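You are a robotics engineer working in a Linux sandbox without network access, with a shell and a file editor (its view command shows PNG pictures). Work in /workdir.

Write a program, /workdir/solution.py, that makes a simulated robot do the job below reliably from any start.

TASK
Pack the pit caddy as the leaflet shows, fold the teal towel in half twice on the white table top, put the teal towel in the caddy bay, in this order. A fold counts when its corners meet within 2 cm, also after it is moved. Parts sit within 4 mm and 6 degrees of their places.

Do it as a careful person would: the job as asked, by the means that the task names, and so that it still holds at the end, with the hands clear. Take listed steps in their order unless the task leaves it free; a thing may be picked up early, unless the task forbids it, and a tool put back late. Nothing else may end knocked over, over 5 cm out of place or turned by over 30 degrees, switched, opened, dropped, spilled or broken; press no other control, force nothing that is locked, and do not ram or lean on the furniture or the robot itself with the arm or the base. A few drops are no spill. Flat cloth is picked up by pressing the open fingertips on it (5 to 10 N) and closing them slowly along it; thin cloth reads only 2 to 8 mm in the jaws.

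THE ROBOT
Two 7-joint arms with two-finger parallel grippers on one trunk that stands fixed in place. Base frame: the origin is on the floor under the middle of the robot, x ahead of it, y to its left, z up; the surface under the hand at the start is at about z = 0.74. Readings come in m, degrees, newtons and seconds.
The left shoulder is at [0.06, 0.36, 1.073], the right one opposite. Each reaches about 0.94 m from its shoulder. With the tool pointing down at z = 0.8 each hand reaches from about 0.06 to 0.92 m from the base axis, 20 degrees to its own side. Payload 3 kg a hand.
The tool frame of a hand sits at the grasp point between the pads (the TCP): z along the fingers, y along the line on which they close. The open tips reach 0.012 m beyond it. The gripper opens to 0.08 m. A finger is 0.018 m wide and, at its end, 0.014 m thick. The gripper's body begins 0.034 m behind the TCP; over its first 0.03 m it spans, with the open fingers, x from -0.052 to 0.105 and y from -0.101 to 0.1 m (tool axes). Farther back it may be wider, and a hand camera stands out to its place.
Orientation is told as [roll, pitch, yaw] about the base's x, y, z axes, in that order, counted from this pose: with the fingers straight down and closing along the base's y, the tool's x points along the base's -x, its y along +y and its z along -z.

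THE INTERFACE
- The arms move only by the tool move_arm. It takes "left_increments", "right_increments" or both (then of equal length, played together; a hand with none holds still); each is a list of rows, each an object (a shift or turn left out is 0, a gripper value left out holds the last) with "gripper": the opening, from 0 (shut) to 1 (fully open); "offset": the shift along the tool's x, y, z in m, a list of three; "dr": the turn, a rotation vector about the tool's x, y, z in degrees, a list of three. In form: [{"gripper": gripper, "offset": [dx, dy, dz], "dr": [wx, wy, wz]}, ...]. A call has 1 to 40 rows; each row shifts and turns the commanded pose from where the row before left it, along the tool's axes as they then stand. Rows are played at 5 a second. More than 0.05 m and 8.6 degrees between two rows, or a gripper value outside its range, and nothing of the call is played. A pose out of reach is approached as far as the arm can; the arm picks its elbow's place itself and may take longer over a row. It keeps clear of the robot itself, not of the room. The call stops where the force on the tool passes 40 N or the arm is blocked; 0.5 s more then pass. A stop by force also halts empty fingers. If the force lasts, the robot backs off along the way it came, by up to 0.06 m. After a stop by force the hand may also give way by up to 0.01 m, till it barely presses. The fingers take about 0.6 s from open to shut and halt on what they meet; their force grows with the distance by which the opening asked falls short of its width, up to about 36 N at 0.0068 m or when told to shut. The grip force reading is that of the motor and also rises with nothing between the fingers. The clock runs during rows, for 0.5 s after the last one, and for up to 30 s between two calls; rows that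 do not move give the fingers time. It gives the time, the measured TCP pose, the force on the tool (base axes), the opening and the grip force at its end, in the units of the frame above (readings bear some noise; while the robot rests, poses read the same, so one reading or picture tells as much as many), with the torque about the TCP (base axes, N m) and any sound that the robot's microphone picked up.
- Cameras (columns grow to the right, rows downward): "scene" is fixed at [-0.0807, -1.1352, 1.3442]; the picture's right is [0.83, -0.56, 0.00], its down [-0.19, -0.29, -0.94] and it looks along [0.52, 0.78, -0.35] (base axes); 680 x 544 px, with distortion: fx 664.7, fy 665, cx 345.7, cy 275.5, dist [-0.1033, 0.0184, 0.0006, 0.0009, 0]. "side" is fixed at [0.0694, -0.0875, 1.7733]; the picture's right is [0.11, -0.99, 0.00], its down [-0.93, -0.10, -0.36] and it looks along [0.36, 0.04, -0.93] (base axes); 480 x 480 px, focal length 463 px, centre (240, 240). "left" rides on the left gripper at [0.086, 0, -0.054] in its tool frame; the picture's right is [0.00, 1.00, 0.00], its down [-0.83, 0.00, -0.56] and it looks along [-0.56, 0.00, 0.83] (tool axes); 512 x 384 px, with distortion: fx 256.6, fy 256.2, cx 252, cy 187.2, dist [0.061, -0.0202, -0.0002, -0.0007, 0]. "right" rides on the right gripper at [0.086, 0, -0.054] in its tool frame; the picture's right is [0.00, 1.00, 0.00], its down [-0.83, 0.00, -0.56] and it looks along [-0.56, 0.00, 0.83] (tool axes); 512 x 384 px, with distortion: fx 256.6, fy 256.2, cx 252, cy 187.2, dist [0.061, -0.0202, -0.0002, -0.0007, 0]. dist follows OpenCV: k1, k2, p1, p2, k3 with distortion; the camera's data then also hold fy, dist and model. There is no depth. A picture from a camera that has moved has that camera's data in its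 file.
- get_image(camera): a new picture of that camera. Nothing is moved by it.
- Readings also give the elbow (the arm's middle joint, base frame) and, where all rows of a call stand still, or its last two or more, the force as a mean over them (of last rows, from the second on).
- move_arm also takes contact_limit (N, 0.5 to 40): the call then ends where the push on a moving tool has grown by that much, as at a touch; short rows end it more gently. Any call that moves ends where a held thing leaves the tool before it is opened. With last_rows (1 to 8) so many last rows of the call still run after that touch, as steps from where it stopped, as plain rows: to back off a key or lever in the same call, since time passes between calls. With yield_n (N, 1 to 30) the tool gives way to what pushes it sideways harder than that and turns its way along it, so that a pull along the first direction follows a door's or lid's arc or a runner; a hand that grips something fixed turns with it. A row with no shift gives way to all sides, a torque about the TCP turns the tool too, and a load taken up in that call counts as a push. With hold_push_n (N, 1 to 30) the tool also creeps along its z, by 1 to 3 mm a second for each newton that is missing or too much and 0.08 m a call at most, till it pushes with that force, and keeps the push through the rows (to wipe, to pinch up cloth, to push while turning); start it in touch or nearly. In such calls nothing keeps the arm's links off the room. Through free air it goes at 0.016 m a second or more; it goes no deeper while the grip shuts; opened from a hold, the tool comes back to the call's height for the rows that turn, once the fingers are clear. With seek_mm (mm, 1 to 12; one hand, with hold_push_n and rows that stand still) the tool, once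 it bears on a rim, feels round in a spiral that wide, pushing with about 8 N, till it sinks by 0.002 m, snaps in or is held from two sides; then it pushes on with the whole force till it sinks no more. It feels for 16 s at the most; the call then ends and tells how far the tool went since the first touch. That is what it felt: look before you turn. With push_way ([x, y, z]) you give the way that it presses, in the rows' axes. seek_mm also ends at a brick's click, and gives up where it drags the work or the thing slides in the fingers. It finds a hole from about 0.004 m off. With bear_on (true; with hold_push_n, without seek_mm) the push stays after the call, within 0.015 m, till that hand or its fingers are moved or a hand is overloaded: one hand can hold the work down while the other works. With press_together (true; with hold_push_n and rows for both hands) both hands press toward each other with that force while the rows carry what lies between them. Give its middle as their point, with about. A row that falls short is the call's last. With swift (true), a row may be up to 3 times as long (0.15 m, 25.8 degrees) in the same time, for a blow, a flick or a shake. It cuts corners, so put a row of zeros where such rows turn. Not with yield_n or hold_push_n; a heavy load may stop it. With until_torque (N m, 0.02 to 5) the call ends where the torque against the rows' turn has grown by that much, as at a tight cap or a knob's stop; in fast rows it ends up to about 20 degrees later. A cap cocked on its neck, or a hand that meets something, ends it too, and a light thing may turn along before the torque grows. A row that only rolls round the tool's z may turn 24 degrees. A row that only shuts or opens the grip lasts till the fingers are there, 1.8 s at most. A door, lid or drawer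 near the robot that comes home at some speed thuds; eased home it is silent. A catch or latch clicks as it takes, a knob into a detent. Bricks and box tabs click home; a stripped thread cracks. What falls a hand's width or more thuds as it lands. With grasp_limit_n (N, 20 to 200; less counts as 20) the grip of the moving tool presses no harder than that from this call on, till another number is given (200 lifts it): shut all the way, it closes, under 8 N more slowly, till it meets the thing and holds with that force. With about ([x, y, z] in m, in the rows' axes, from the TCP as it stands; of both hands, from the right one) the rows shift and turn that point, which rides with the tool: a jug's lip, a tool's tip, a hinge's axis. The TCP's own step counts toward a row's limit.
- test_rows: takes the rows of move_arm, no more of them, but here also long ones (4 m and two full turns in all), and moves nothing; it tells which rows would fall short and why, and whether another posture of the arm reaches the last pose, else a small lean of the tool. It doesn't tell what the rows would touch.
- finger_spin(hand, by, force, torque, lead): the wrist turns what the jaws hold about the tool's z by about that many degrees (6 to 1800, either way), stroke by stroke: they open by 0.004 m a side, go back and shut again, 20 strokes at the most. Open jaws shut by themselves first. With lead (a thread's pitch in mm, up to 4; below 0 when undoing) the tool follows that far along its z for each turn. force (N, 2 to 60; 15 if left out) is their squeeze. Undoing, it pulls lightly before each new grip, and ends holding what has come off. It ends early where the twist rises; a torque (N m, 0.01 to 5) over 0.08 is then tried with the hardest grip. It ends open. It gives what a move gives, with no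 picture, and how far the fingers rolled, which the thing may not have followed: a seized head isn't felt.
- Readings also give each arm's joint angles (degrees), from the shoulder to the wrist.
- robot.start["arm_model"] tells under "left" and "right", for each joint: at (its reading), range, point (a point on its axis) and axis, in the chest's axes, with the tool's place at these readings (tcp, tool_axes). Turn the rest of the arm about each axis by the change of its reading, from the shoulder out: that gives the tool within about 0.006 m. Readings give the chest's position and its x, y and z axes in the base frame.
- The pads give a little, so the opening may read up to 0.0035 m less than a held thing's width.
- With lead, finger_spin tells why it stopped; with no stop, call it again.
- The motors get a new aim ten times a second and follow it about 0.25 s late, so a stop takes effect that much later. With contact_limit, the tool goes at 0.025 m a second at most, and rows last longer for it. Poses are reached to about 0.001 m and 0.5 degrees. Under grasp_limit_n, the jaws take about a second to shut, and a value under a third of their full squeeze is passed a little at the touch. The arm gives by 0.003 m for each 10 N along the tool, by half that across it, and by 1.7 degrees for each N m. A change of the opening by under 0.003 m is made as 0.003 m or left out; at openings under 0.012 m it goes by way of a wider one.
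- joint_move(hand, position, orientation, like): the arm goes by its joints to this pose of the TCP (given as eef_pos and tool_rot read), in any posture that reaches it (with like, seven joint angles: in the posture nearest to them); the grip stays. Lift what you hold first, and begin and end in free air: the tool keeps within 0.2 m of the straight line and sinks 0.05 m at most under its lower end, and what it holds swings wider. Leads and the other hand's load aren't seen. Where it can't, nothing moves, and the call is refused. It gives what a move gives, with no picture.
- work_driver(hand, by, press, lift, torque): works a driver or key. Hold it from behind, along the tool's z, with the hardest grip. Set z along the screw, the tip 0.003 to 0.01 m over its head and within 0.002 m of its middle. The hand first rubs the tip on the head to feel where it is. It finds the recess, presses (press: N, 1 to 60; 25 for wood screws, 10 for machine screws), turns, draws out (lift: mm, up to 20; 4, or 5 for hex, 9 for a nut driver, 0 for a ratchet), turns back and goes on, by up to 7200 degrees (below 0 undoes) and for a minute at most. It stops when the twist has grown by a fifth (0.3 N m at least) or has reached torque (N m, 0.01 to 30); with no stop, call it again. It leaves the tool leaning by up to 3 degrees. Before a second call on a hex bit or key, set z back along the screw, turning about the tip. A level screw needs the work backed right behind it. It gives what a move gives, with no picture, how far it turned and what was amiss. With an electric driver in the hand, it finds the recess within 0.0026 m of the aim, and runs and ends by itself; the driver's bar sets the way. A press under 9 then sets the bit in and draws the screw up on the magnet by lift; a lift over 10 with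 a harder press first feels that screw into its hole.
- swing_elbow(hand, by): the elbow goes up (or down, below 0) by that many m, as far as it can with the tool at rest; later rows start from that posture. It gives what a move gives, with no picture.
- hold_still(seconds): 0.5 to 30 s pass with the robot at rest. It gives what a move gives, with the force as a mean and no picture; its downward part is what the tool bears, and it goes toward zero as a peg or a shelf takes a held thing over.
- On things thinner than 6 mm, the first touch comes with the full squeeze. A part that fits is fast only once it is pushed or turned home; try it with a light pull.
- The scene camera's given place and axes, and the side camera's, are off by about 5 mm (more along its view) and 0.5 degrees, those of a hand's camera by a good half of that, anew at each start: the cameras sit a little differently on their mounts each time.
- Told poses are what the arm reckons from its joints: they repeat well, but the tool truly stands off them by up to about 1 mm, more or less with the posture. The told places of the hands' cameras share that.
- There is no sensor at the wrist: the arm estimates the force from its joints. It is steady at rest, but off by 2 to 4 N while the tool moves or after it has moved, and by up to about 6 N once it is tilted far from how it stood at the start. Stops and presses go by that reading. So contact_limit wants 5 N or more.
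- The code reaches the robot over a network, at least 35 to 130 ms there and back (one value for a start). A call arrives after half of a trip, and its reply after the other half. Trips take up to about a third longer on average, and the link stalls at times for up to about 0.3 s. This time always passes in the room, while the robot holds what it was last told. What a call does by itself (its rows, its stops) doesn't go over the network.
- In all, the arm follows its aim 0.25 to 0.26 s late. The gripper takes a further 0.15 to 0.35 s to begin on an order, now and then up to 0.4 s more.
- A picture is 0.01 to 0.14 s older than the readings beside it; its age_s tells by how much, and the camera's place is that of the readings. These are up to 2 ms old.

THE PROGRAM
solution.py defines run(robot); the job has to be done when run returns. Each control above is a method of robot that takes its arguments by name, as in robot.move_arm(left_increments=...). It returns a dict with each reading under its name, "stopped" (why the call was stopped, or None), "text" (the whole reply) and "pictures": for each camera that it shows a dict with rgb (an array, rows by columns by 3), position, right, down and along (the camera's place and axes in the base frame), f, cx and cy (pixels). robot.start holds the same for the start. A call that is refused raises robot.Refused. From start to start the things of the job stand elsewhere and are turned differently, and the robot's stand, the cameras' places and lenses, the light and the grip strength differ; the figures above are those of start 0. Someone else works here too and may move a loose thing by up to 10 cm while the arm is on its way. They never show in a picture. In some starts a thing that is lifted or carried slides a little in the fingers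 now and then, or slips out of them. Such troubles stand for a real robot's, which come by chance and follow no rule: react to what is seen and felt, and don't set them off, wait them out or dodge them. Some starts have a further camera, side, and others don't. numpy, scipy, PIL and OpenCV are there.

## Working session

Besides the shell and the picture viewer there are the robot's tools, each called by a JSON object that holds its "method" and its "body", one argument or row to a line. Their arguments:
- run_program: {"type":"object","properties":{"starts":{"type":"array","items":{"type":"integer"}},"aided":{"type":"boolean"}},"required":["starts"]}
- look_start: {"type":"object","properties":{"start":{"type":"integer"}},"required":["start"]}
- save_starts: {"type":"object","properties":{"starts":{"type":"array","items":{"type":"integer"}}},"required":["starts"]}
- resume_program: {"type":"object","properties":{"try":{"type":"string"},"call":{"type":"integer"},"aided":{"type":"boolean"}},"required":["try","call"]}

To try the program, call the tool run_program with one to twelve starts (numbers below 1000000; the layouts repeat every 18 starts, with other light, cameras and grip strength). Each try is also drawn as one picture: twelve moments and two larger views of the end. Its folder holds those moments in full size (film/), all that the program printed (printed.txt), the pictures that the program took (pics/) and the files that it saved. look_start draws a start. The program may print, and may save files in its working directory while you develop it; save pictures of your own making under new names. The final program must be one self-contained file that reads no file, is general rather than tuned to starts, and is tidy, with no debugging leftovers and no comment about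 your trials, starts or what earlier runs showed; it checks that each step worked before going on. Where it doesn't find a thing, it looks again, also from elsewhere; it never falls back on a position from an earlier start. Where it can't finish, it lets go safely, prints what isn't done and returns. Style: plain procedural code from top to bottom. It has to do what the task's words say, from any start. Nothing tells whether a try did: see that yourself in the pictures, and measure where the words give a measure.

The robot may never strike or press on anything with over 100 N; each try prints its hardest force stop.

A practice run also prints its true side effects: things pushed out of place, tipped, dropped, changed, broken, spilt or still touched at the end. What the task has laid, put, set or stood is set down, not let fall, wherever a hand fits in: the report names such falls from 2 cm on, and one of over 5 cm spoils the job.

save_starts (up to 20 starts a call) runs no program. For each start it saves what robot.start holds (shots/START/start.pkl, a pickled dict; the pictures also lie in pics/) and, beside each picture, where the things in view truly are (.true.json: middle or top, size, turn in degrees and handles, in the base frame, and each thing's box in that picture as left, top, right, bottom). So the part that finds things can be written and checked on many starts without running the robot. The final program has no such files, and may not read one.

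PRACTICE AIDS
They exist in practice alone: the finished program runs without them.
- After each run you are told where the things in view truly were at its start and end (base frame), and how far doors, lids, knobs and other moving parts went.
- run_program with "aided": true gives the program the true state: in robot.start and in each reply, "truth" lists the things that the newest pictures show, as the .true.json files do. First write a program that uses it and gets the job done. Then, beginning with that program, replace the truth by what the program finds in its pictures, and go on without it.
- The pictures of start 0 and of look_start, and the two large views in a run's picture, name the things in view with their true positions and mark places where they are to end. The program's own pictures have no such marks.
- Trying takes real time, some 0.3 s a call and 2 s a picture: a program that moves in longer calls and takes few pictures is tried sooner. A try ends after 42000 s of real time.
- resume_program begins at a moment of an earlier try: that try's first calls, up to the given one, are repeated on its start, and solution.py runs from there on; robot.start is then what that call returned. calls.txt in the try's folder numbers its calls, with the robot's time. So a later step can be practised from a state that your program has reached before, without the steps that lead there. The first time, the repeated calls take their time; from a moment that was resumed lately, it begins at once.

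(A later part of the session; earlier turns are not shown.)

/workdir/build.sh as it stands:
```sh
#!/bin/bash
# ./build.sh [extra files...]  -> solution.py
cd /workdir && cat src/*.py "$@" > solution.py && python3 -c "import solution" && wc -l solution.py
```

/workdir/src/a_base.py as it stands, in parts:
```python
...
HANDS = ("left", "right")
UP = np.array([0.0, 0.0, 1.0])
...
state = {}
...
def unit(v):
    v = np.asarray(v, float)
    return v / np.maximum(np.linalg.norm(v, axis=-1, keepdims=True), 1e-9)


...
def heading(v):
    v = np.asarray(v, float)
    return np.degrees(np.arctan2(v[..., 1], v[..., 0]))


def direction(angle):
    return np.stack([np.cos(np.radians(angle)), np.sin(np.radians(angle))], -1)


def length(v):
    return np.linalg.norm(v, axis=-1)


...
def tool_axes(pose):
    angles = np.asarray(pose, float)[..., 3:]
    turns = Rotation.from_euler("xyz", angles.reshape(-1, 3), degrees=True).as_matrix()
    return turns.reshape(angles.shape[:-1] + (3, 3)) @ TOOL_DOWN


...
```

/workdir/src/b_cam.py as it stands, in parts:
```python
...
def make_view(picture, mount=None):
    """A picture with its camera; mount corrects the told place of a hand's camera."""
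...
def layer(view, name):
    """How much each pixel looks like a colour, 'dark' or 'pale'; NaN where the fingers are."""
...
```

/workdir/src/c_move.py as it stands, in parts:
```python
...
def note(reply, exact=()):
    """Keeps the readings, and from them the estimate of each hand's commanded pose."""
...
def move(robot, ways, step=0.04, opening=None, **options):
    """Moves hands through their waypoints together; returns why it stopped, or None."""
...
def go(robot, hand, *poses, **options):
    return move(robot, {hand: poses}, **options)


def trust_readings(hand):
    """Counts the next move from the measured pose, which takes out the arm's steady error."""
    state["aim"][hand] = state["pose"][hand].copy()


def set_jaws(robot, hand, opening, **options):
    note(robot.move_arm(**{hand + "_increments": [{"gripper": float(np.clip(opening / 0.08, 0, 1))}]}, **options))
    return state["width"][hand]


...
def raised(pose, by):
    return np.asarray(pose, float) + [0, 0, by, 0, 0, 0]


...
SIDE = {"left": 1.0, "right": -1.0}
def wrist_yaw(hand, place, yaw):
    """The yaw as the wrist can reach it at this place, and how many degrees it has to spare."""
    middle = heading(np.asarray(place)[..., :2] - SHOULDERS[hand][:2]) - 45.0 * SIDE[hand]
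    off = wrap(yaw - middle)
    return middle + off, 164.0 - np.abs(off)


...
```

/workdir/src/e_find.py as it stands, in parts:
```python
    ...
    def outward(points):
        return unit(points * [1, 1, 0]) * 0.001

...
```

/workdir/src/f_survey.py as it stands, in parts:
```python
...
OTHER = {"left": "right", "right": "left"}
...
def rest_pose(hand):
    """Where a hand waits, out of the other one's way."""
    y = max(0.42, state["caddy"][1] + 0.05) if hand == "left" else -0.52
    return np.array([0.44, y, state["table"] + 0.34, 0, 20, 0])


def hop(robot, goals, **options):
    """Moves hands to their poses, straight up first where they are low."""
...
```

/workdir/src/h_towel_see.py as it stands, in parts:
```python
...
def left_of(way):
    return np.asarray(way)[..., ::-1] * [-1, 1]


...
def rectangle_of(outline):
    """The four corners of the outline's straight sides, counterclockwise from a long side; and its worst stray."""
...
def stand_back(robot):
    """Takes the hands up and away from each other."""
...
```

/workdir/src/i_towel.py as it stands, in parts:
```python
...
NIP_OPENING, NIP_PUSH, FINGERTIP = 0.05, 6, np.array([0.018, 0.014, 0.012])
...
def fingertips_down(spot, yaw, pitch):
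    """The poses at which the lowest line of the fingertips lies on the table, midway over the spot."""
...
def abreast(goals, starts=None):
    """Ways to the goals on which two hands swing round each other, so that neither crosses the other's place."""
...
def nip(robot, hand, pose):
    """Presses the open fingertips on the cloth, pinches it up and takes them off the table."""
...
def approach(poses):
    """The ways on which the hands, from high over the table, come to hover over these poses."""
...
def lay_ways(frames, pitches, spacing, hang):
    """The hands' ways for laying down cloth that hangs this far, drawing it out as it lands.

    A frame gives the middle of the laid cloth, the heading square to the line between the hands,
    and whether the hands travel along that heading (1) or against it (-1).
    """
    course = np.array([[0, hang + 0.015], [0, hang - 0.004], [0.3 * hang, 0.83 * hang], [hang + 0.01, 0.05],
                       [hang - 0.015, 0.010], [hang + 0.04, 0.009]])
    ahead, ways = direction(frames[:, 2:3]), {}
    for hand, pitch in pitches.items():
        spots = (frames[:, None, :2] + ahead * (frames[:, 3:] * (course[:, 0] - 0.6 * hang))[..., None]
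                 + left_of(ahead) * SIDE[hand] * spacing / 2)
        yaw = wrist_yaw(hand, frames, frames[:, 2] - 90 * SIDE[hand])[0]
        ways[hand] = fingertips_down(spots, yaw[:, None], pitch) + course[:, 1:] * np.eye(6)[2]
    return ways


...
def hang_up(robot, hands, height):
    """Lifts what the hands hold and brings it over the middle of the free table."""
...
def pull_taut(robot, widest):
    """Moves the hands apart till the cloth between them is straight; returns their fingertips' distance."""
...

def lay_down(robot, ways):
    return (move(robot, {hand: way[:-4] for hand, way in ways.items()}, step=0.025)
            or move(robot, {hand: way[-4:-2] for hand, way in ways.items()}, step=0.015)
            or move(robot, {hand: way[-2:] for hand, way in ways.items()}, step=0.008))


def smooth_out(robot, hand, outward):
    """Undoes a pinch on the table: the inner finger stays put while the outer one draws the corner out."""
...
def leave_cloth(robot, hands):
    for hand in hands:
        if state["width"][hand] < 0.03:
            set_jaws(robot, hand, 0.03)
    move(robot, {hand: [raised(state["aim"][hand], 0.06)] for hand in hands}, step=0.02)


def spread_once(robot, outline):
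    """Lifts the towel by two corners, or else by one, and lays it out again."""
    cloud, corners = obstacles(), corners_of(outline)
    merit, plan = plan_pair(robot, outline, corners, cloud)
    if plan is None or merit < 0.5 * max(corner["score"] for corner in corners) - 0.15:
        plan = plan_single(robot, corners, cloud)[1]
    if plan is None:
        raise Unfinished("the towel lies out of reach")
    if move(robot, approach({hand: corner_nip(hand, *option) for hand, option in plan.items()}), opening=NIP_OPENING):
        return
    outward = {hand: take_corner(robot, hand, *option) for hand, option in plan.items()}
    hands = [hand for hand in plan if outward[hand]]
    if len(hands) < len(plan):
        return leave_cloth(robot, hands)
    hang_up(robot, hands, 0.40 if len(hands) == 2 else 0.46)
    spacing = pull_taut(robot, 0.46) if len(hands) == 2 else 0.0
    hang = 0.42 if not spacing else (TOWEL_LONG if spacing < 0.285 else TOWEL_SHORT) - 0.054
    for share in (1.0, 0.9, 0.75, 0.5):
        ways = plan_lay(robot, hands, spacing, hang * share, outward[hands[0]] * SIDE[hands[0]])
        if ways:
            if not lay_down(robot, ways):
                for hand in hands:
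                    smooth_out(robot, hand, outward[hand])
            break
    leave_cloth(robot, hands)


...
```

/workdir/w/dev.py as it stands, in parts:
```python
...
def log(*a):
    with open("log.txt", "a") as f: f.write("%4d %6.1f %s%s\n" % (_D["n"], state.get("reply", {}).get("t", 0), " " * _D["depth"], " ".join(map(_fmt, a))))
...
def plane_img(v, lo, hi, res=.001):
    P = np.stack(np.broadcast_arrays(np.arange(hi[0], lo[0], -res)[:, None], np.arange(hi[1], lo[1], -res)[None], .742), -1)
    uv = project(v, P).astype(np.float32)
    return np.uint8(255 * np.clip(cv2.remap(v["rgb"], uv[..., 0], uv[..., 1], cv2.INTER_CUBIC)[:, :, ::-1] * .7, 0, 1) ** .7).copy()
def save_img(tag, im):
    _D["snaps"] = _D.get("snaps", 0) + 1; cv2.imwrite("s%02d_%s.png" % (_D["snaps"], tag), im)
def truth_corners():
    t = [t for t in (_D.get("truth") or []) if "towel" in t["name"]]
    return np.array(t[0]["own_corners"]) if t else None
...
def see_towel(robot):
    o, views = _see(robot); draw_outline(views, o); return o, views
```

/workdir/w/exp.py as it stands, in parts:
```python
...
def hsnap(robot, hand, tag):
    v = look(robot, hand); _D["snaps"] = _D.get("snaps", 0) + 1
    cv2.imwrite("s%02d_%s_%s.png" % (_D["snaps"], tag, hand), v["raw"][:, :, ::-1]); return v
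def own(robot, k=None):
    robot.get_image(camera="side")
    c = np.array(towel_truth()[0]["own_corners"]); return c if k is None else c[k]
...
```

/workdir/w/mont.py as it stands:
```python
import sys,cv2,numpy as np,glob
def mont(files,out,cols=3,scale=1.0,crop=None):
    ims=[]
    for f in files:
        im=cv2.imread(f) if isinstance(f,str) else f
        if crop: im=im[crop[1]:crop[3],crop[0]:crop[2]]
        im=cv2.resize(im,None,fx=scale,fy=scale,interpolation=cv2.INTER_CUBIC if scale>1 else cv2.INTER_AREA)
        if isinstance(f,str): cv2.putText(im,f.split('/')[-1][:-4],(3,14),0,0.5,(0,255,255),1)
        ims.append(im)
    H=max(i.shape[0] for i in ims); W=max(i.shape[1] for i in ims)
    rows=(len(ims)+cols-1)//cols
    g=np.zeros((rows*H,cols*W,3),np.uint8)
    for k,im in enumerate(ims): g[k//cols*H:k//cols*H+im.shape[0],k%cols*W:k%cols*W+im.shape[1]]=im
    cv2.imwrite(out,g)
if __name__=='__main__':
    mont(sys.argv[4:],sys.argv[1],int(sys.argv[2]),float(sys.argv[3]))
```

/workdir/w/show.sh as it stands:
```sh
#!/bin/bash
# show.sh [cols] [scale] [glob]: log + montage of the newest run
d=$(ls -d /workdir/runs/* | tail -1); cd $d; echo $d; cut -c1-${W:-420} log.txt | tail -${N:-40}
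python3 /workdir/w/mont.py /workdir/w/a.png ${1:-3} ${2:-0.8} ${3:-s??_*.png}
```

View /workdir/w/a.png

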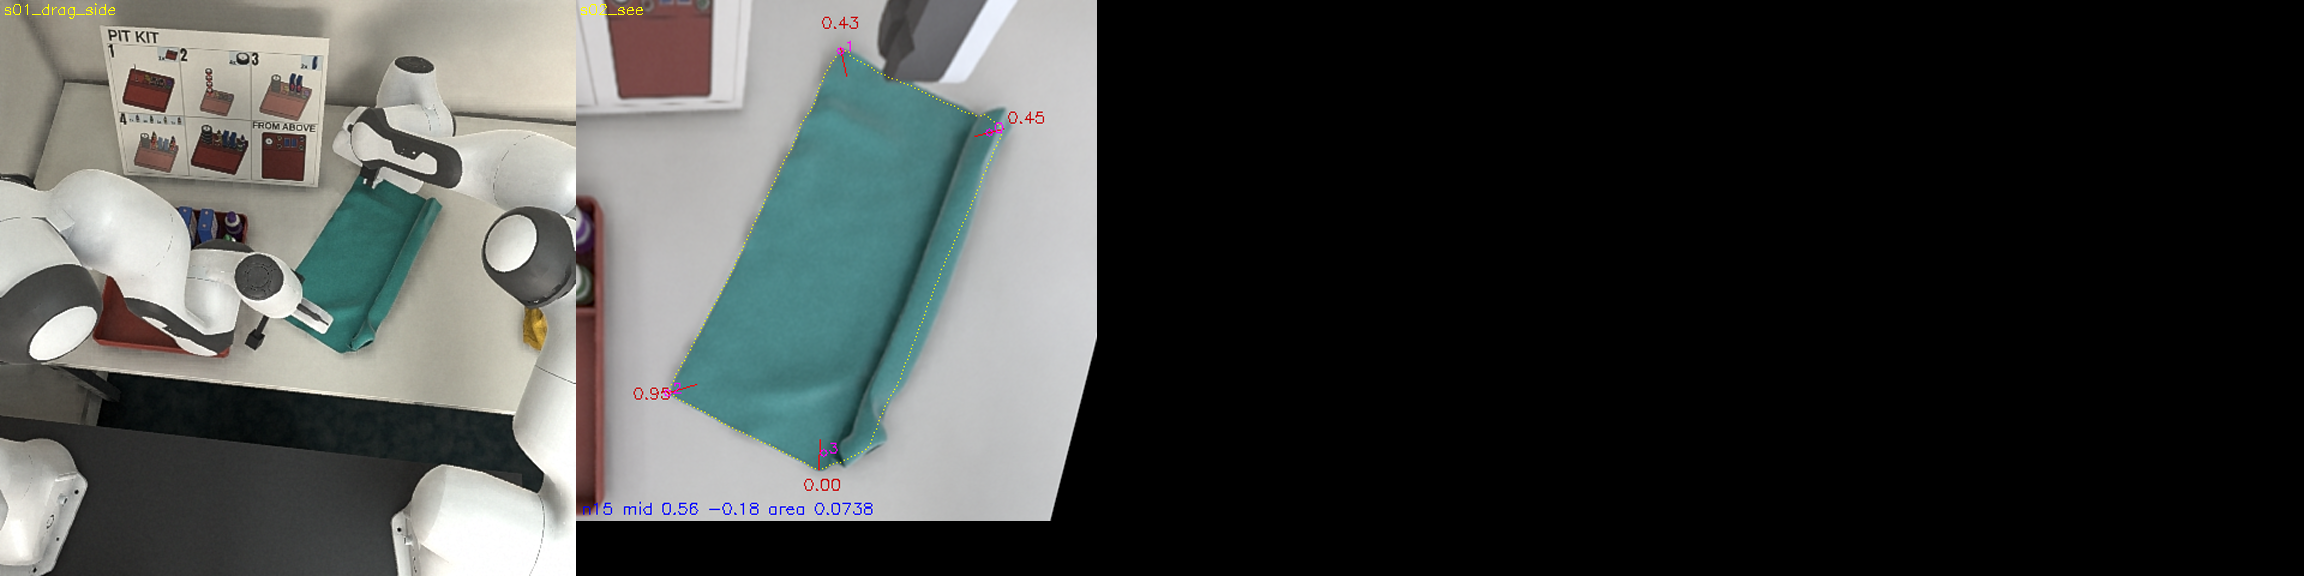

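```bash
cd /workdir
python3 - <<'E'
p='src/i_towel.py'; s=open(p).read()
s=s.replace('''[hang + 0.01, 0.05],
                       [hang - 0.015, 0.010], [hang + 0.04, 0.009]])''','''[hang + 0.04, 0.035]])''')
s=s.replace('''    return (move(robot, {hand: way[:-4] for hand, way in ways.items()}, step=0.025)
            or move(robot, {hand: way[-4:-2] for hand, way in ways.items()}, step=0.015)
            or move(robot, {hand: way[-2:] for hand, way in ways.items()}, step=0.008))''','''    return (move(robot, {hand: way[:-2] for hand, way in ways.items()}, step=0.025)
            or move(robot, {hand: way[-2:] for hand, way in ways.items()}, step=0.015))''')
s=s.replace('''            if not lay_down(robot, ways):
                for hand in hands:
                    smooth_out(robot, hand, outward[hand])
''','''            lay_down(robot, ways)
''')
s=s.replace('''    for hand in hands:
        if state["width"][hand] < 0.03:
            set_jaws(robot, hand, 0.03)
''','''    note(robot.move_arm(**{hand + "_increments": [{"gripper": 0.75}] for hand in hands}))
''')
open(p,'w').write(s)
E
cat >> w/exp.py <<'E'
def press_drag(robot, spots, way, push=4, step=0.008, pitch=-15):
    across = heading(spots["left"] - spots["right"]) - 90
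    poses = {h: fingertips_down(spots[h], wrist_yaw(h, spots[h], across - 90 * SIDE[h])[0], pitch) for h in spots}
    stand_back(robot)
    move(robot, approach(poses), opening=0)
    move(robot, {h: [raised(p, 0.03)] for h, p in poses.items()})
    for h in poses: trust_readings(h)
    move(robot, {h: [raised(p, 0.005)] for h, p in poses.items()})
    n = int(length(way) / step)
    rows = {h + "_increments": [{}] * 5 + [{"offset": (np.r_[way, 0] / n @ tool_axes(p)).tolist()}] * n for h, p in poses.items()}
    note(robot.move_arm(**rows, hold_push_n=push, push_way=(-UP @ tool_axes(poses["left"])).tolist()), exact=HANDS)
    move(robot, {h: [raised(state["aim"][h], 0.05)] for h in poses})
def two_nips(robot, spots, closing=None, pitch=-15):
    across = heading(spots["left"] - spots["right"]) - 90
    poses = {h: fingertips_down(spots[h], wrist_yaw(h, spots[h], across - 90 * SIDE[h])[0], pitch) for h in spots}
    stand_back(robot)
    move(robot, approach(poses), opening=NIP_OPENING)
    return [nip(robot, h, p) for h, p in poses.items()]
def fixed_lay(robot, x, y, lead, spacing, hang, hands=HANDS, head=0.0):
    w = lay_ways(np.array([[x, y, head, lead]]), {h: -15 for h in hands}, spacing, hang)
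    lead_in = abreast({h: w[h][0][0] for h in w})
    return lay_down(robot, {h: np.vstack([lead_in[h], w[h][0][1:]]) for h in w})
def quick(robot, tag):
    """side camera plan view with true corners"""
    go_up = {h: [np.r_[0.42, (0.25 if h == "left" else -0.62), 1.05, state["aim"][h][3:]]] for h in HANDS}
    stand_back(robot); move(robot, go_up)
    v = make_view(robot.get_image(camera="side")["pictures"]["side"]); c = truth_corners(); mid = c[:, :2].mean(0)
    lo, hi, res = mid - .26, mid + .26, .0012; im = plane_img(v, lo, hi, res)
    for k, p in enumerate(c): cv2.circle(im, (int((hi[1] - p[1]) / res), int((hi[0] - p[0]) / res)), 3, (255, 0, 255), 1)
    save_img(tag, im); log("TRUE", tag, c.ravel(), np.array([length(c[i] - c[j]) for i, j in ((0, 1), (1, 2), (2, 3), (3, 0), (0, 2), (1, 3))]).round(3))
    return c[:, :2]
E
cat > w/e1.py <<'E'
CKPT = 0
def experiment(robot):
    c = own(robot)[:, :2]; e = unit(c[2] - c[1]); n = -left_of(e)
    two_nips(robot, {"left": c[2] - 0.012 * e - 0.044 * n, "right": c[1] + 0.012 * e - 0.044 * n})
    hang_up(robot, HANDS, 0.36); s = pull_taut(robot, 0.46)
    fixed_lay(robot, 0.57, -0.24, 1, s, 0.225); leave_cloth(robot, HANDS)
    see_towel(robot); c = own(robot)[:, :2]; e = unit(c[3] - c[0]); n = left_of(e)
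    press_drag(robot, {"left": c[3] - 0.025 * e - 0.025 * n, "right": c[0] + 0.025 * e - 0.025 * n}, n * 0.10)
    see_towel(robot)
E
./build.sh w/dev.py w/exp.py w/e1.py
```

```text
1947 solution.py
```

{"method": "resume_program", "body": {
  "try": "035_start0",
  "call": 589,
  "aided": true
}}

```text
start 0: the program ran to its end; ended at 1003 s after 43 calls; force stops 1, the hardest at 40 N; side effects: none; picture: runs/036_start0/film.png
truly, at the start (base frame, m): white dish wheel middle [0.401, -0.104, 0.752], turned -163.0 degrees; white dish wheel middle [0.381, -0.009, 0.752], turned -73.0 degrees; white dish wheel middle [0.522, -0.069, 0.752], turned 60.0 degrees; white dish wheel middle [0.614, -0.023, 0.752], turned -75.0 degrees; red oil bottle middle [0.305, -0.12, 0.784], turned 99.0 degrees; yellow oil bottle middle [0.663, 0.083, 0.784], turned 179.0 degrees; green oil bottle middle [0.4, -0.232, 0.784], turned -148.0 degrees; purple oil bottle middle [0.53, -0.155, 0.784], turned -168.0 degrees; short race pack middle [0.52, -0.224, 0.788], turned -136.0 degrees; short race pack middle [0.629, -0.112, 0.788], turned -123.0 degrees; teal towel middle [0.697, -0.257, 0.759], its own corners [[0.663, -0.213, 0.744], [0.61, -0.301, 0.741], [0.785, -0.3, 0.741], [0.756, -0.135, 0.741]], 24% lying open; white table top top [0.6, -0.25, 0.74], turned -90.0 degrees; caddy bay top [0.408, 0.18, 0.744], turned -90.0 degrees; leaflet middle [0.795, 0.13, 0.873], turned -88.0 degrees; pit caddy middle [0.46, 0.18, 0.799], turned -90.0 degrees; yellow club t-shirt middle [0.475, -0.608, 0.776], its own corners (two of the hem, then the upper outer ends) [[0.396, -0.607, 0.742], [0.468, -0.597, 0.742], [0.522, -0.7, 0.741], [0.42, -0.525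, 0.741]], the middle of its top edge [0.556, -0.62, 0.745], 19% lying open
truly, at the end (base frame, m): white dish wheel middle [0.554, 0.269, 0.831], turned 177.0 degrees; white dish wheel middle [0.554, 0.268, 0.756], turned -114.0 degrees; white dish wheel middle [0.553, 0.269, 0.806], turned -73.0 degrees; white dish wheel middle [0.554, 0.268, 0.781], turned 116.0 degrees; red oil bottle middle [0.528, 0.209, 0.788], turned 39.0 degrees; yellow oil bottle middle [0.58, 0.209, 0.788], turned 119.0 degrees; green oil bottle middle [0.528, 0.079, 0.788], turned -116.0 degrees; purple oil bottle middle [0.58, 0.079, 0.788], turned 163.0 degrees; short race pack middle [0.554, 0.122, 0.792], turned 90.0 degrees; short race pack middle [0.554, 0.165, 0.792], turned -90.0 degrees; teal towel middle [0.529, -0.239, 0.742], its own corners [[0.396, -0.429, 0.751], [0.601, -0.423, 0.741], [0.635, -0.044, 0.741], [0.402, -0.054, 0.759]], 92% lying open; white table top top [0.6, -0.25, 0.74], turned -90.0 degrees; caddy bay top [0.408, 0.18, 0.744], turned -90.0 degrees; yellow club t-shirt middle [0.475, -0.608, 0.776], its own corners (two of the hem, then the upper outer ends) [[0.396, -0.607, 0.742], [0.468, -0.597, 0.742], [0.522, -0.7, 0.741], [0.42, -0.525, 0.741]], the middle of its top edge [0.556, -0.62, 0.745], 19% lying open; pit caddy middle [0.46, 0.18, 0.799], turned -90.0 degrees; leaflet middle [0.81, 0.128, 0.873], turned -85.0 degrees
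```

```bash
cd /workdir && d=$(ls -d runs/* | tail -1); grep -v SWING $d/log.txt | cut -c1-260 ; N=0 w/show.sh 2 1.2
```

```text
   5  932.2  move None [] [l, [ 0.4182 -0.0567  0.7591], [ 1.6 -1.3 -0.2], 0.0499]
   6  933.9  move None [] [l, [ 0.4181 -0.0578  0.7565], [ 0.3 -2.5  2.5], 0.0026, [0.22 0.06 0.15], [ -0.2 -15.  -27.1]]
   7  938.7 nip  left [  0.4178  -0.0572   0.7539   0.     -15.     -26.8325] -> True 
   9  939.9  move None [] [r, [ 0.7281 -0.215   0.7584], [-2.1 -0.4  0.2], 0.0499]
  10  941.5  move None [] [r, [ 0.7289 -0.2157  0.7561], [-2.7 -0.4  6.1], 0.0026, [-0.11 -0.13 -0.02], [  0.  -15.  152.8]]
  11  946.2 nip  right [  0.7284  -0.2143   0.7539   0.     -15.     153.1675] -> True 
  14  953.4 hang_up  [left, right] 0.36 -> None 
  15  953.4  STOP stopped in row 4 (right hand): touch; the commanded pose now lies on the row's line, as far along as the tool got [] [l, [ 0.5006 -0.0374  1.0994], [ 0.1 -4.3 -0.7], 0.0026] [r, [ 0.4999 -0.4005  1.1005], [-2.5  1.4  1.4], 0.0022]
  16  956.3 pull_taut  0.46 -> 0.3539 
  18  958.9 STOP stopped in row 23 (left hand): the force on the tool passed its limit at 40 N (the readings are from after the stop); the commanded pose is now the measured one [] [l, [ 0.6848 -0.0714  0.807 ], [-0.4 -0.9 -2.9], 0.0026] [r, [ 0.6827 -0.4117  
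  28  977.4 TRUE [ 0.495 -0.431  0.752  0.687 -0.432  0.741  0.686 -0.048  0.742  0.498 -0.053  0.758] [0.192 0.384 0.189 0.378 0.428 0.424]
  36  988.6 move None [] [l, [ 0.4255 -0.0838  0.7563], [ 2.1 -2.4  4. ], 0, [0.23 0.13 0.04], [  0.2 -15.2 -90.2]] [r, [ 0.421  -0.4004  0.7558], [2.1 1.5 2.8], 0, [0.02 0.02 0.09], [  0.  -14.9  89.7]]
  43 1002.3 TRUE [ 0.396 -0.429  0.751  0.601 -0.423  0.741  0.635 -0.044  0.741  0.402 -0.054  0.759] [0.205 0.381 0.234 0.375 0.453 0.42 ]
/workdir/runs/036_start0
```

View /workdir/w/a.png

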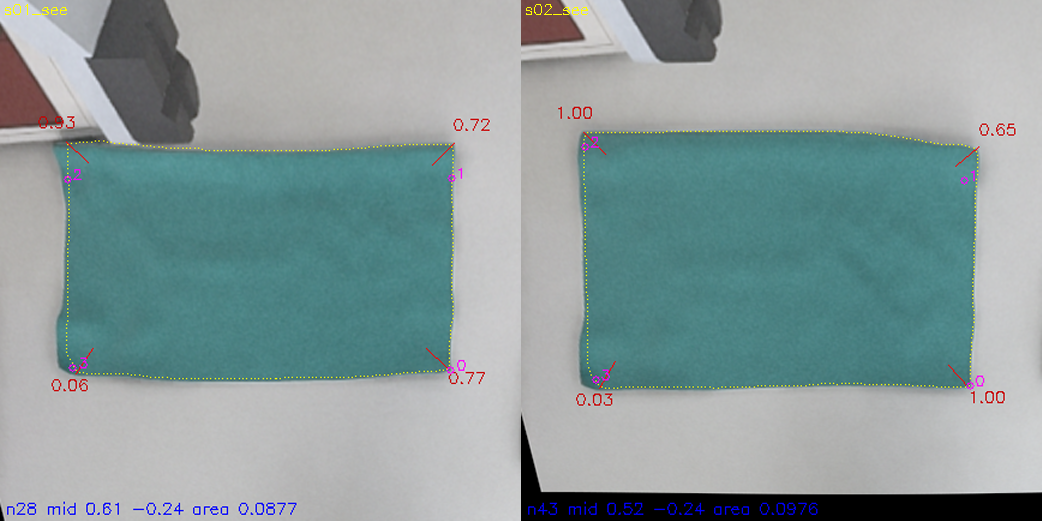

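```bash
cd /workdir && cat > w/e1.py <<'E'
CKPT = 0
def experiment(robot):
    c = own(robot)[:, :2]
    for hand, k, yaw in (("left", 3, -90), ("left", 3, 0), ("right", 0, 90), ("right", 0, 0), ("right", 1, 90), ("left", 2, -90)):
        hop(robot, {OTHER[hand]: rest_pose(OTHER[hand])})
        p = np.r_[c[k] + 0.02 * direction(yaw), 0.80, 0, -15, yaw]
        hop(robot, {hand: raised(p, 0.2)}, opening=0.08)
        if k != 2: go(robot, hand, p)
        hsnap(robot, hand, "c%d" % k)
        go(robot, hand, raised(p, 0.2))
E
./build.sh w/dev.py w/exp.py w/e1.py
```

```text
1948 solution.py
```

{"method": "resume_program", "body": {
  "try": "036_start0",
  "call": 632,
  "aided": true
}}

```text
start 0: the program ran to its end; ended at 1059 s after 31 calls; force stops 1, the hardest at 40 N; side effects: none; picture: runs/037_start0/film.png
truly, at the start (base frame, m): white dish wheel middle [0.401, -0.104, 0.752], turned -163.0 degrees; white dish wheel middle [0.381, -0.009, 0.752], turned -73.0 degrees; white dish wheel middle [0.522, -0.069, 0.752], turned 60.0 degrees; white dish wheel middle [0.614, -0.023, 0.752], turned -75.0 degrees; red oil bottle middle [0.305, -0.12, 0.784], turned 99.0 degrees; yellow oil bottle middle [0.663, 0.083, 0.784], turned 179.0 degrees; green oil bottle middle [0.4, -0.232, 0.784], turned -148.0 degrees; purple oil bottle middle [0.53, -0.155, 0.784], turned -168.0 degrees; short race pack middle [0.52, -0.224, 0.788], turned -136.0 degrees; short race pack middle [0.629, -0.112, 0.788], turned -123.0 degrees; teal towel middle [0.697, -0.257, 0.759], its own corners [[0.663, -0.213, 0.744], [0.61, -0.301, 0.741], [0.785, -0.3, 0.741], [0.756, -0.135, 0.741]], 24% lying open; white table top top [0.6, -0.25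, 0.74], turned -90.0 degrees; caddy bay top [0.408, 0.18, 0.744], turned -90.0 degrees; leaflet middle [0.795, 0.13, 0.873], turned -88.0 degrees; pit caddy middle [0.46, 0.18, 0.799], turned -90.0 degrees; yellow club t-shirt middle [0.475, -0.608, 0.776], its own corners (two of the hem, then the upper outer ends) [[0.396, -0.607, 0.742], [0.468, -0.597, 0.742], [0.522, -0.7, 0.741], [0.42, -0.525, 0.741]], the middle of its top edge [0.556, -0.62, 0.745], 19% lying open
truly, at the end (base frame, m): white dish wheel middle [0.554, 0.269, 0.831], turned 177.0 degrees; white dish wheel middle [0.554, 0.268, 0.756], turned -114.0 degrees; white dish wheel middle [0.553, 0.269, 0.806], turned -73.0 degrees; white dish wheel middle [0.554, 0.268, 0.781], turned 116.0 degrees; red oil bottle middle [0.528, 0.209, 0.788], turned 39.0 degrees; yellow oil bottle middle [0.58, 0.209, 0.788], turned 119.0 degrees; green oil bottle middle [0.528, 0.079, 0.788], turned -116.0 degrees; purple oil bottle middle [0.58, 0.079, 0.788], turned 163.0 degrees; short race pack middle [0.554, 0.122, 0.792], turned 90.0 degrees; short race pack middle [0.554, 0.165, 0.792], turned -90.0 degrees; teal towel middle [0.529, -0.239, 0.742], its own corners [[0.396, -0.429, 0.751], [0.601, -0.423, 0.741], [0.635, -0.044, 0.741], [0.402, -0.054, 0.759]], 92% lying open; white table top top [0.6, -0.25, 0.74], turned -90.0 degrees; caddy bay top [0.408, 0.18, 0.744], turned -90.0 degrees; leaflet middle [0.81, 0.128, 0.873], turned -85.0 degrees; yellow club t-shirt middle [0.475, -0.608, 0.776], its own corners (two of the hem, then the upper outer ends) [[0.396, -0.607, 0.742], [0.468, -0.597, 0.742], [0.522, -0.7, 0.741], [0.42, -0.525, 0.741]], the middle of its top edge [0.556, -0.62, 0.745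], 19% lying open; pit caddy middle [0.46, 0.18, 0.799], turned -90.0 degrees
```

```bash
cd /workdir && d=$(ls -d runs/* | tail -1); grep -v SWING $d/log.txt | cut -c1-260 ; N=0 w/show.sh 3 1.0
```

```text
/workdir/runs/037_start0
```

View /workdir/w/a.png

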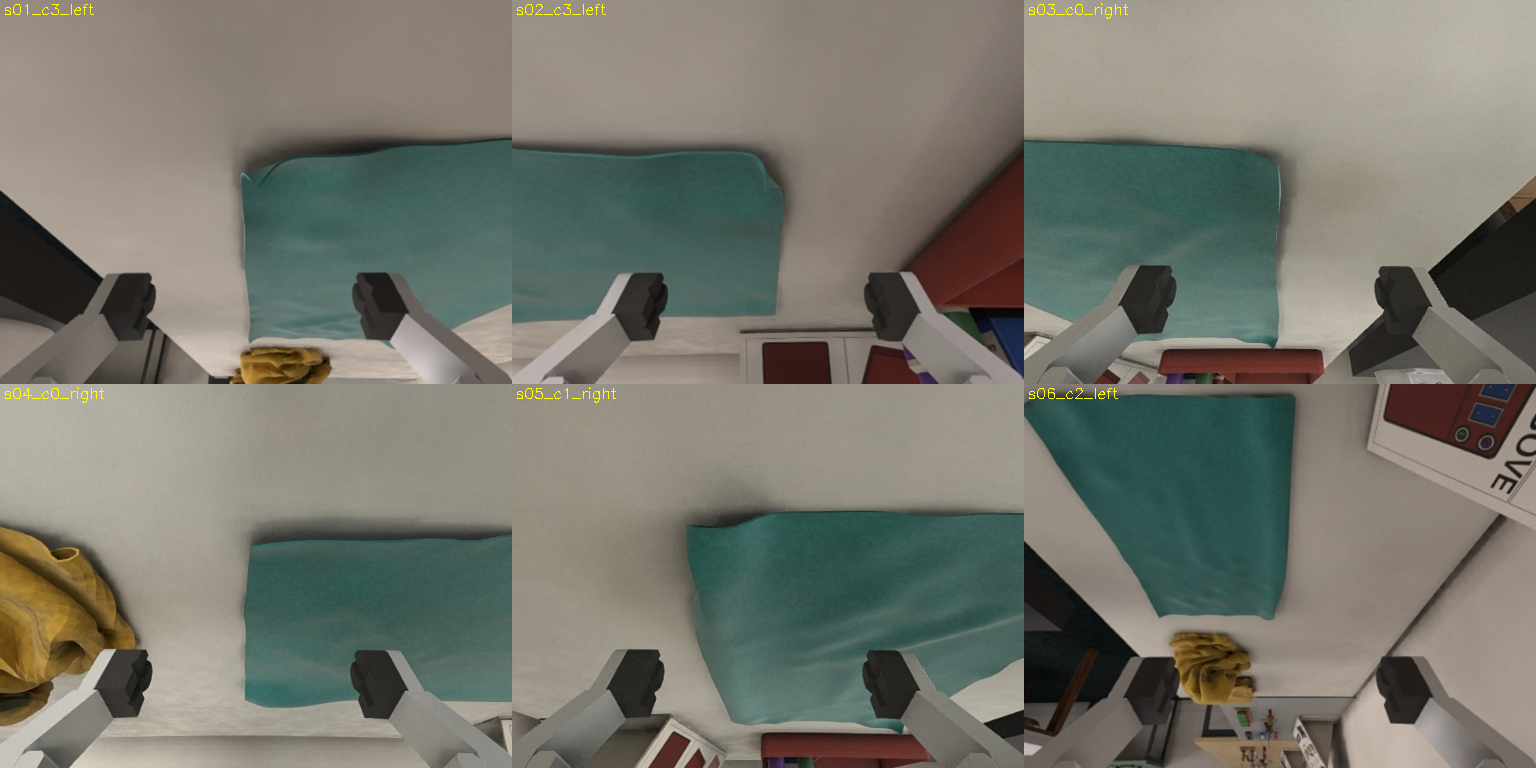

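```bash
cd /workdir
cat >> w/exp.py <<'E'
def sweep_lay(robot, hands, way, hang, end=0.012):
    a = {h: state["aim"][h].copy() for h in hands}
    z0 = {h: fingertips_down(a[h][:2], a[h][5], a[h][4])[2] for h in hands}
    course = [(0, hang + 0.02), (0.8 * hang, 0.72 * hang), (1.5 * hang, end + 0.01), (1.5 * hang + 0.02, end)]
    return move(robot, {h: [np.r_[a[h][:2] + way * s, z0[h] + z, a[h][3:]] for s, z in course] for h in hands}, step=0.012)
E
cat > w/e1.py <<'E'
CKPT = 0
def experiment(robot):
    c = own(robot)[:, :2]; e = unit(c[3] - c[0]); n = -left_of(e)
    two_nips(robot, {"left": c[3] + 0.127 * n - [0, 0.008], "right": c[0] + 0.133 * n + 0.015 * e})
    log(own(robot).ravel())
    move(robot, {h: [raised(state["aim"][h], 0.17)] for h in HANDS}, step=0.015)
    s = pull_taut(robot, 0.46); log(own(robot).ravel())
    for h in HANDS: hsnap(robot, h, "hang")
    move(robot, {h: [state["aim"][h] + [0.07, 0, 0, 0, 0, 0]] for h in HANDS}, step=0.015)
    sweep_lay(robot, HANDS, -n, 0.118); log(own(robot).ravel())
    for h in HANDS: hsnap(robot, h, "laid")
    leave_cloth(robot, HANDS)
    o, views = see_towel(robot); c, stray = rectangle_of(o); log("RECT", c.ravel(), length(np.roll(c, -1, axis=0) - c), stray)
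    e = unit(c[1] - c[0]); e *= np.sign(e[1])
    hop(robot, {"left": rest_pose("left")})
    p = fingertips_down(c.mean(0), heading(e) - 90, 12)
    hop(robot, {"right": raised(p, 0.15)}, opening=NIP_OPENING)
    nip(robot, "right", p); log(own(robot).ravel()); hsnap(robot, "right", "nip")
    go(robot, "right", raised(state["aim"]["right"], 0.22), step=0.015); log(own(robot).ravel()); hsnap(robot, "right", "hang")
    go(robot, "right", state["aim"]["right"] + [0.05, 0.1, 0, 0, 0, 0], step=0.015)
    sweep_lay(robot, ["right"], -e, 0.175, 0.016); log(own(robot).ravel()); hsnap(robot, "right", "laid")
    leave_cloth(robot, ["right"])
    see_towel(robot)
E
./build.sh w/dev.py w/exp.py w/e1.py
```

```text
1966 solution.py
```

{"method": "resume_program", "body": {
  "try": "036_start0",
  "call": 632,
  "aided": true
}}

```text
start 0: the program ran to its end; ended at 1097 s after 56 calls; force stops 0; side effects: none; picture: runs/038_start0/film.png
truly, at the start (base frame, m): white dish wheel middle [0.401, -0.104, 0.752], turned -163.0 degrees; white dish wheel middle [0.381, -0.009, 0.752], turned -73.0 degrees; white dish wheel middle [0.522, -0.069, 0.752], turned 60.0 degrees; white dish wheel middle [0.614, -0.023, 0.752], turned -75.0 degrees; red oil bottle middle [0.305, -0.12, 0.784], turned 99.0 degrees; yellow oil bottle middle [0.663, 0.083, 0.784], turned 179.0 degrees; green oil bottle middle [0.4, -0.232, 0.784], turned -148.0 degrees; purple oil bottle middle [0.53, -0.155, 0.784], turned -168.0 degrees; short race pack middle [0.52, -0.224, 0.788], turned -136.0 degrees; short race pack middle [0.629, -0.112, 0.788], turned -123.0 degrees; teal towel middle [0.697, -0.257, 0.759], its own corners [[0.663, -0.213, 0.744], [0.61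, -0.301, 0.741], [0.785, -0.3, 0.741], [0.756, -0.135, 0.741]], 24% lying open; white table top top [0.6, -0.25, 0.74], turned -90.0 degrees; caddy bay top [0.408, 0.18, 0.744], turned -90.0 degrees; leaflet middle [0.795, 0.13, 0.873], turned -88.0 degrees; pit caddy middle [0.46, 0.18, 0.799], turned -90.0 degrees; yellow club t-shirt middle [0.475, -0.608, 0.776], its own corners (two of the hem, then the upper outer ends) [[0.396, -0.607, 0.742], [0.468, -0.597, 0.742], [0.522, -0.7, 0.741], [0.42, -0.525, 0.741]], the middle of its top edge [0.556, -0.62, 0.745], 19% lying open
truly, at the end (base frame, m): white dish wheel middle [0.554, 0.269, 0.831], turned 177.0 degrees; white dish wheel middle [0.554, 0.268, 0.756], turned -114.0 degrees; white dish wheel middle [0.553, 0.269, 0.806], turned -73.0 degrees; white dish wheel middle [0.554, 0.268, 0.781], turned 116.0 degrees; red oil bottle middle [0.528, 0.209, 0.788], turned 39.0 degrees; yellow oil bottle middle [0.58, 0.209, 0.788], turned 119.0 degrees; green oil bottle middle [0.528, 0.079, 0.788], turned -116.0 degrees; purple oil bottle middle [0.58, 0.079, 0.788], turned 163.0 degrees; short race pack middle [0.554, 0.122, 0.792], turned 90.0 degrees; short race pack middle [0.554, 0.165, 0.792], turned -90.0 degrees; teal towel middle [0.489, -0.311, 0.749], its own corners [[0.385, -0.202, 0.741], [0.556, -0.242, 0.741], [0.56, -0.237, 0.743], [0.479, -0.191, 0.753]], 33% lying open; white table top top [0.6, -0.25, 0.74], turned -90.0 degrees; caddy bay top [0.408, 0.18, 0.744], turned -90.0 degrees; yellow club t-shirt middle [0.475, -0.608, 0.776], its own corners (two of the hem, then the upper outer ends) [[0.396, -0.607, 0.742], [0.468, -0.597, 0.742], [0.522, -0.7, 0.741], [0.42, -0.525, 0.741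]], the middle of its top edge [0.556, -0.62, 0.745], 19% lying open; pit caddy middle [0.46, 0.18, 0.799], turned -90.0 degrees; leaflet middle [0.81, 0.128, 0.873], turned -85.0 degrees
```

```bash
cd /workdir && d=$(ls -d runs/* | tail -1); grep -v SWING $d/log.txt | cut -c1-260 ; N=0 w/show.sh 4 0.8
```

```text
   5 1009.9  move None [] [l, [ 0.529  -0.0686  0.7584], [ 0.5 -2.1 -0.6], 0.0499]
   6 1011.5  move None [] [l, [ 0.5303 -0.069   0.7564], [-0.5 -1.3  5.8], 0.0029, [0.21 0.09 0.15], [  0.2 -14.8 -89.9]]
   7 1022.4 nip  left [  0.529   -0.0696   0.7539   0.     -15.     -89.9611] -> True 
  10 1024.6  move None [] [r, [ 0.5292 -0.4104  0.7592], [-1.5 -0.8  0.2], 0.0499]
  12 1027.4  move None [] [r, [ 0.5295 -0.4109  0.7559], [-1.5 -0.8  5.2], 0.0022, [-0.08 -0.16 -0.08], [  0.3 -14.8  90.1]]
  13 1032.2 nip  right [  0.5292  -0.4105   0.7539   0.     -15.      90.0389] -> True 
  14 1032.2 [ 0.417 -0.434  0.749  0.594 -0.422  0.741  0.612 -0.041  0.741  0.417 -0.049  0.758]
  16 1035.3  STOP stopped in row 3 (right hand): touch; the commanded pose now lies on the row's line, as far along as the tool got [] [l, [ 0.5281 -0.063   0.928 ], [-0.3 -4.8 -1.6], 0.0026] [r, [ 0.5279 -0.4166  0.9291], [-1.9  1.6 -0.4], 0.0022]
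  17 1037.4 pull_taut  0.46 -> 0.3427 
  18 1037.4 [ 0.509 -0.433  0.8    0.514 -0.429  0.801  0.519 -0.044  0.795  0.501 -0.056  0.797]
  23 1045.0 [ 0.513 -0.432  0.741  0.519 -0.431  0.741  0.521 -0.038  0.742  0.517 -0.035  0.741]
  33 1056.4 TRUE [ 0.513 -0.432  0.741  0.519 -0.431  0.741  0.521 -0.038  0.742  0.518 -0.036  0.741] [0.006 0.393 0.004 0.396 0.394 0.395]
  33 1056.4 RECT [ 0.3889 -0.0388  0.3874 -0.4296  0.5236 -0.4292  0.5232 -0.0372] [0.3908 0.1362 0.3921 0.1343] 0.005352
  37 1065.2  move None [] [r, [ 0.449  -0.2343  0.759 ], [-2.9  0.8 -0.3], 0.0499]
  38 1066.8  move None [] [r, [ 0.4494 -0.2336  0.7557], [-0.8 -1.5  6.3], 0.0019, [ 0.13 -0.11 -0.1 ], [ 0.  11.9 -0.1]]
  39 1071.4 nip  right [ 0.4495 -0.2337  0.7536  0.     12.     -0.215 ] -> True 
  40 1071.4 [ 0.511 -0.427  0.741  0.521 -0.412  0.741  0.526 -0.059  0.741  0.515 -0.042  0.741]
  43 1075.2 [ 0.407 -0.272  0.741  0.479 -0.237  0.779  0.488 -0.241  0.777  0.408 -0.173  0.741]
  47 1084.9 [ 0.387 -0.202  0.741  0.556 -0.242  0.744  0.559 -0.237  0.746  0.48  -0.191  0.753]
  56 1096.4 TRUE [ 0.385 -0.202  0.741  0.556 -0.242  0.741  0.56  -0.237  0.743  0.479 -0.191  0.753] [0.176 0.007 0.094 0.095 0.178 0.093]
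/workdir/runs/038_start0
```

View /workdir/w/a.png

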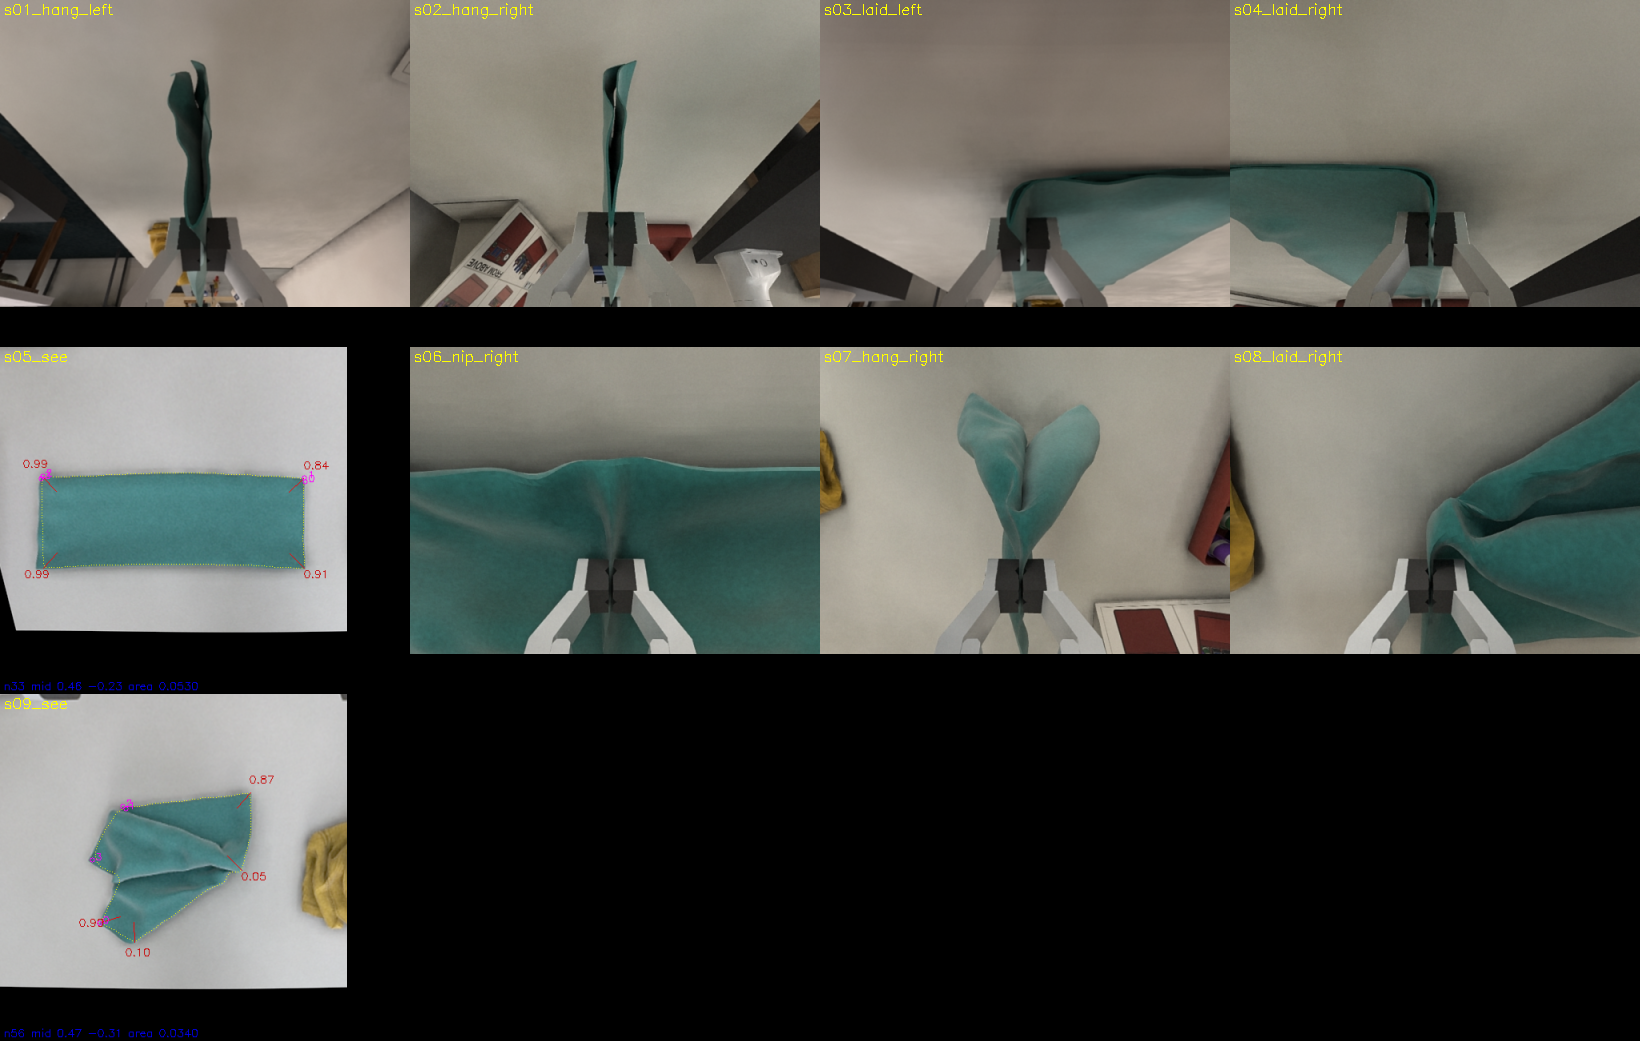

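```bash
cd /workdir
sed -n '663,668p' runs/038_start0/calls.txt | cut -c1-100
cat > w/e1.py <<'E'
CKPT = 0
V = [dict(y=-0.23, pitch=12, push=11), dict(y=-0.32, pitch=0, push=10), dict(y=-0.14, pitch=30, push=16), dict(y=-0.23, x=0.51, pitch=12, push=8), dict(y=-0.30, x=0.40, pitch=12, push=8), dict(y=-0.16, pitch=0, push=6, w=0.07)]
def trial(robot, y, x=0.455, pitch=12, push=6, w=0.05, hand="right"):
    c0 = own(robot)
    pose = fingertips_down([x, y], 0, pitch); down = (-UP @ tool_axes(pose))
    go(robot, hand, raised(state["aim"][hand], 0.04), raised(pose, 0.04), opening=w); trust_readings(hand); go(robot, hand, raised(pose, 0.007))
    r = robot.move_arm(right_increments=[{}] * 6, hold_push_n=push, push_way=down.tolist()); note(r, exact=[hand]); z0 = state["pose"][hand][2] - pose[2]
    n = int(round(w / 0.005))
    r = robot.move_arm(right_increments=[{"gripper": w / 0.08 * (1 - (i + 1) / n)} for i in range(n)] + [{}], hold_push_n=push, push_way=down.tolist(), grasp_limit_n=200)
    note(r, exact=[hand]); res = state["width"][hand], z0, state["pose"][hand][2] - pose[2], str(r["stopped"])[40:90], (own(robot) - c0)[:, 1] * 1000
    hsnap(robot, hand, "p")
    r = robot.move_arm(right_increments=[{"gripper": g / 0.08} for g in np.linspace(0.01, w + 0.003, 6)], hold_push_n=push, push_way=down.tolist()); note(r, exact=[hand])
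    return res + ((own(robot) - c0)[:, 1] * 1000,)
def experiment(robot):
    hop(robot, {"left": rest_pose("left"), "right": np.r_[0.46, -0.23, 0.9, 0, 12, 0]})
    for v in V:
        log("RES", v, trial(robot, **v))
    see_towel(robot)
E
./build.sh w/dev.py w/exp.py w/e1.py
```

```text
663 1056.4 s swing_elbow
664 1056.5 s get_image
665 1056.6 s get_image
666 1061.0 s move_arm
667 1063.6 s move_arm
668 1065.2 s move_arm
1961 solution.py
```

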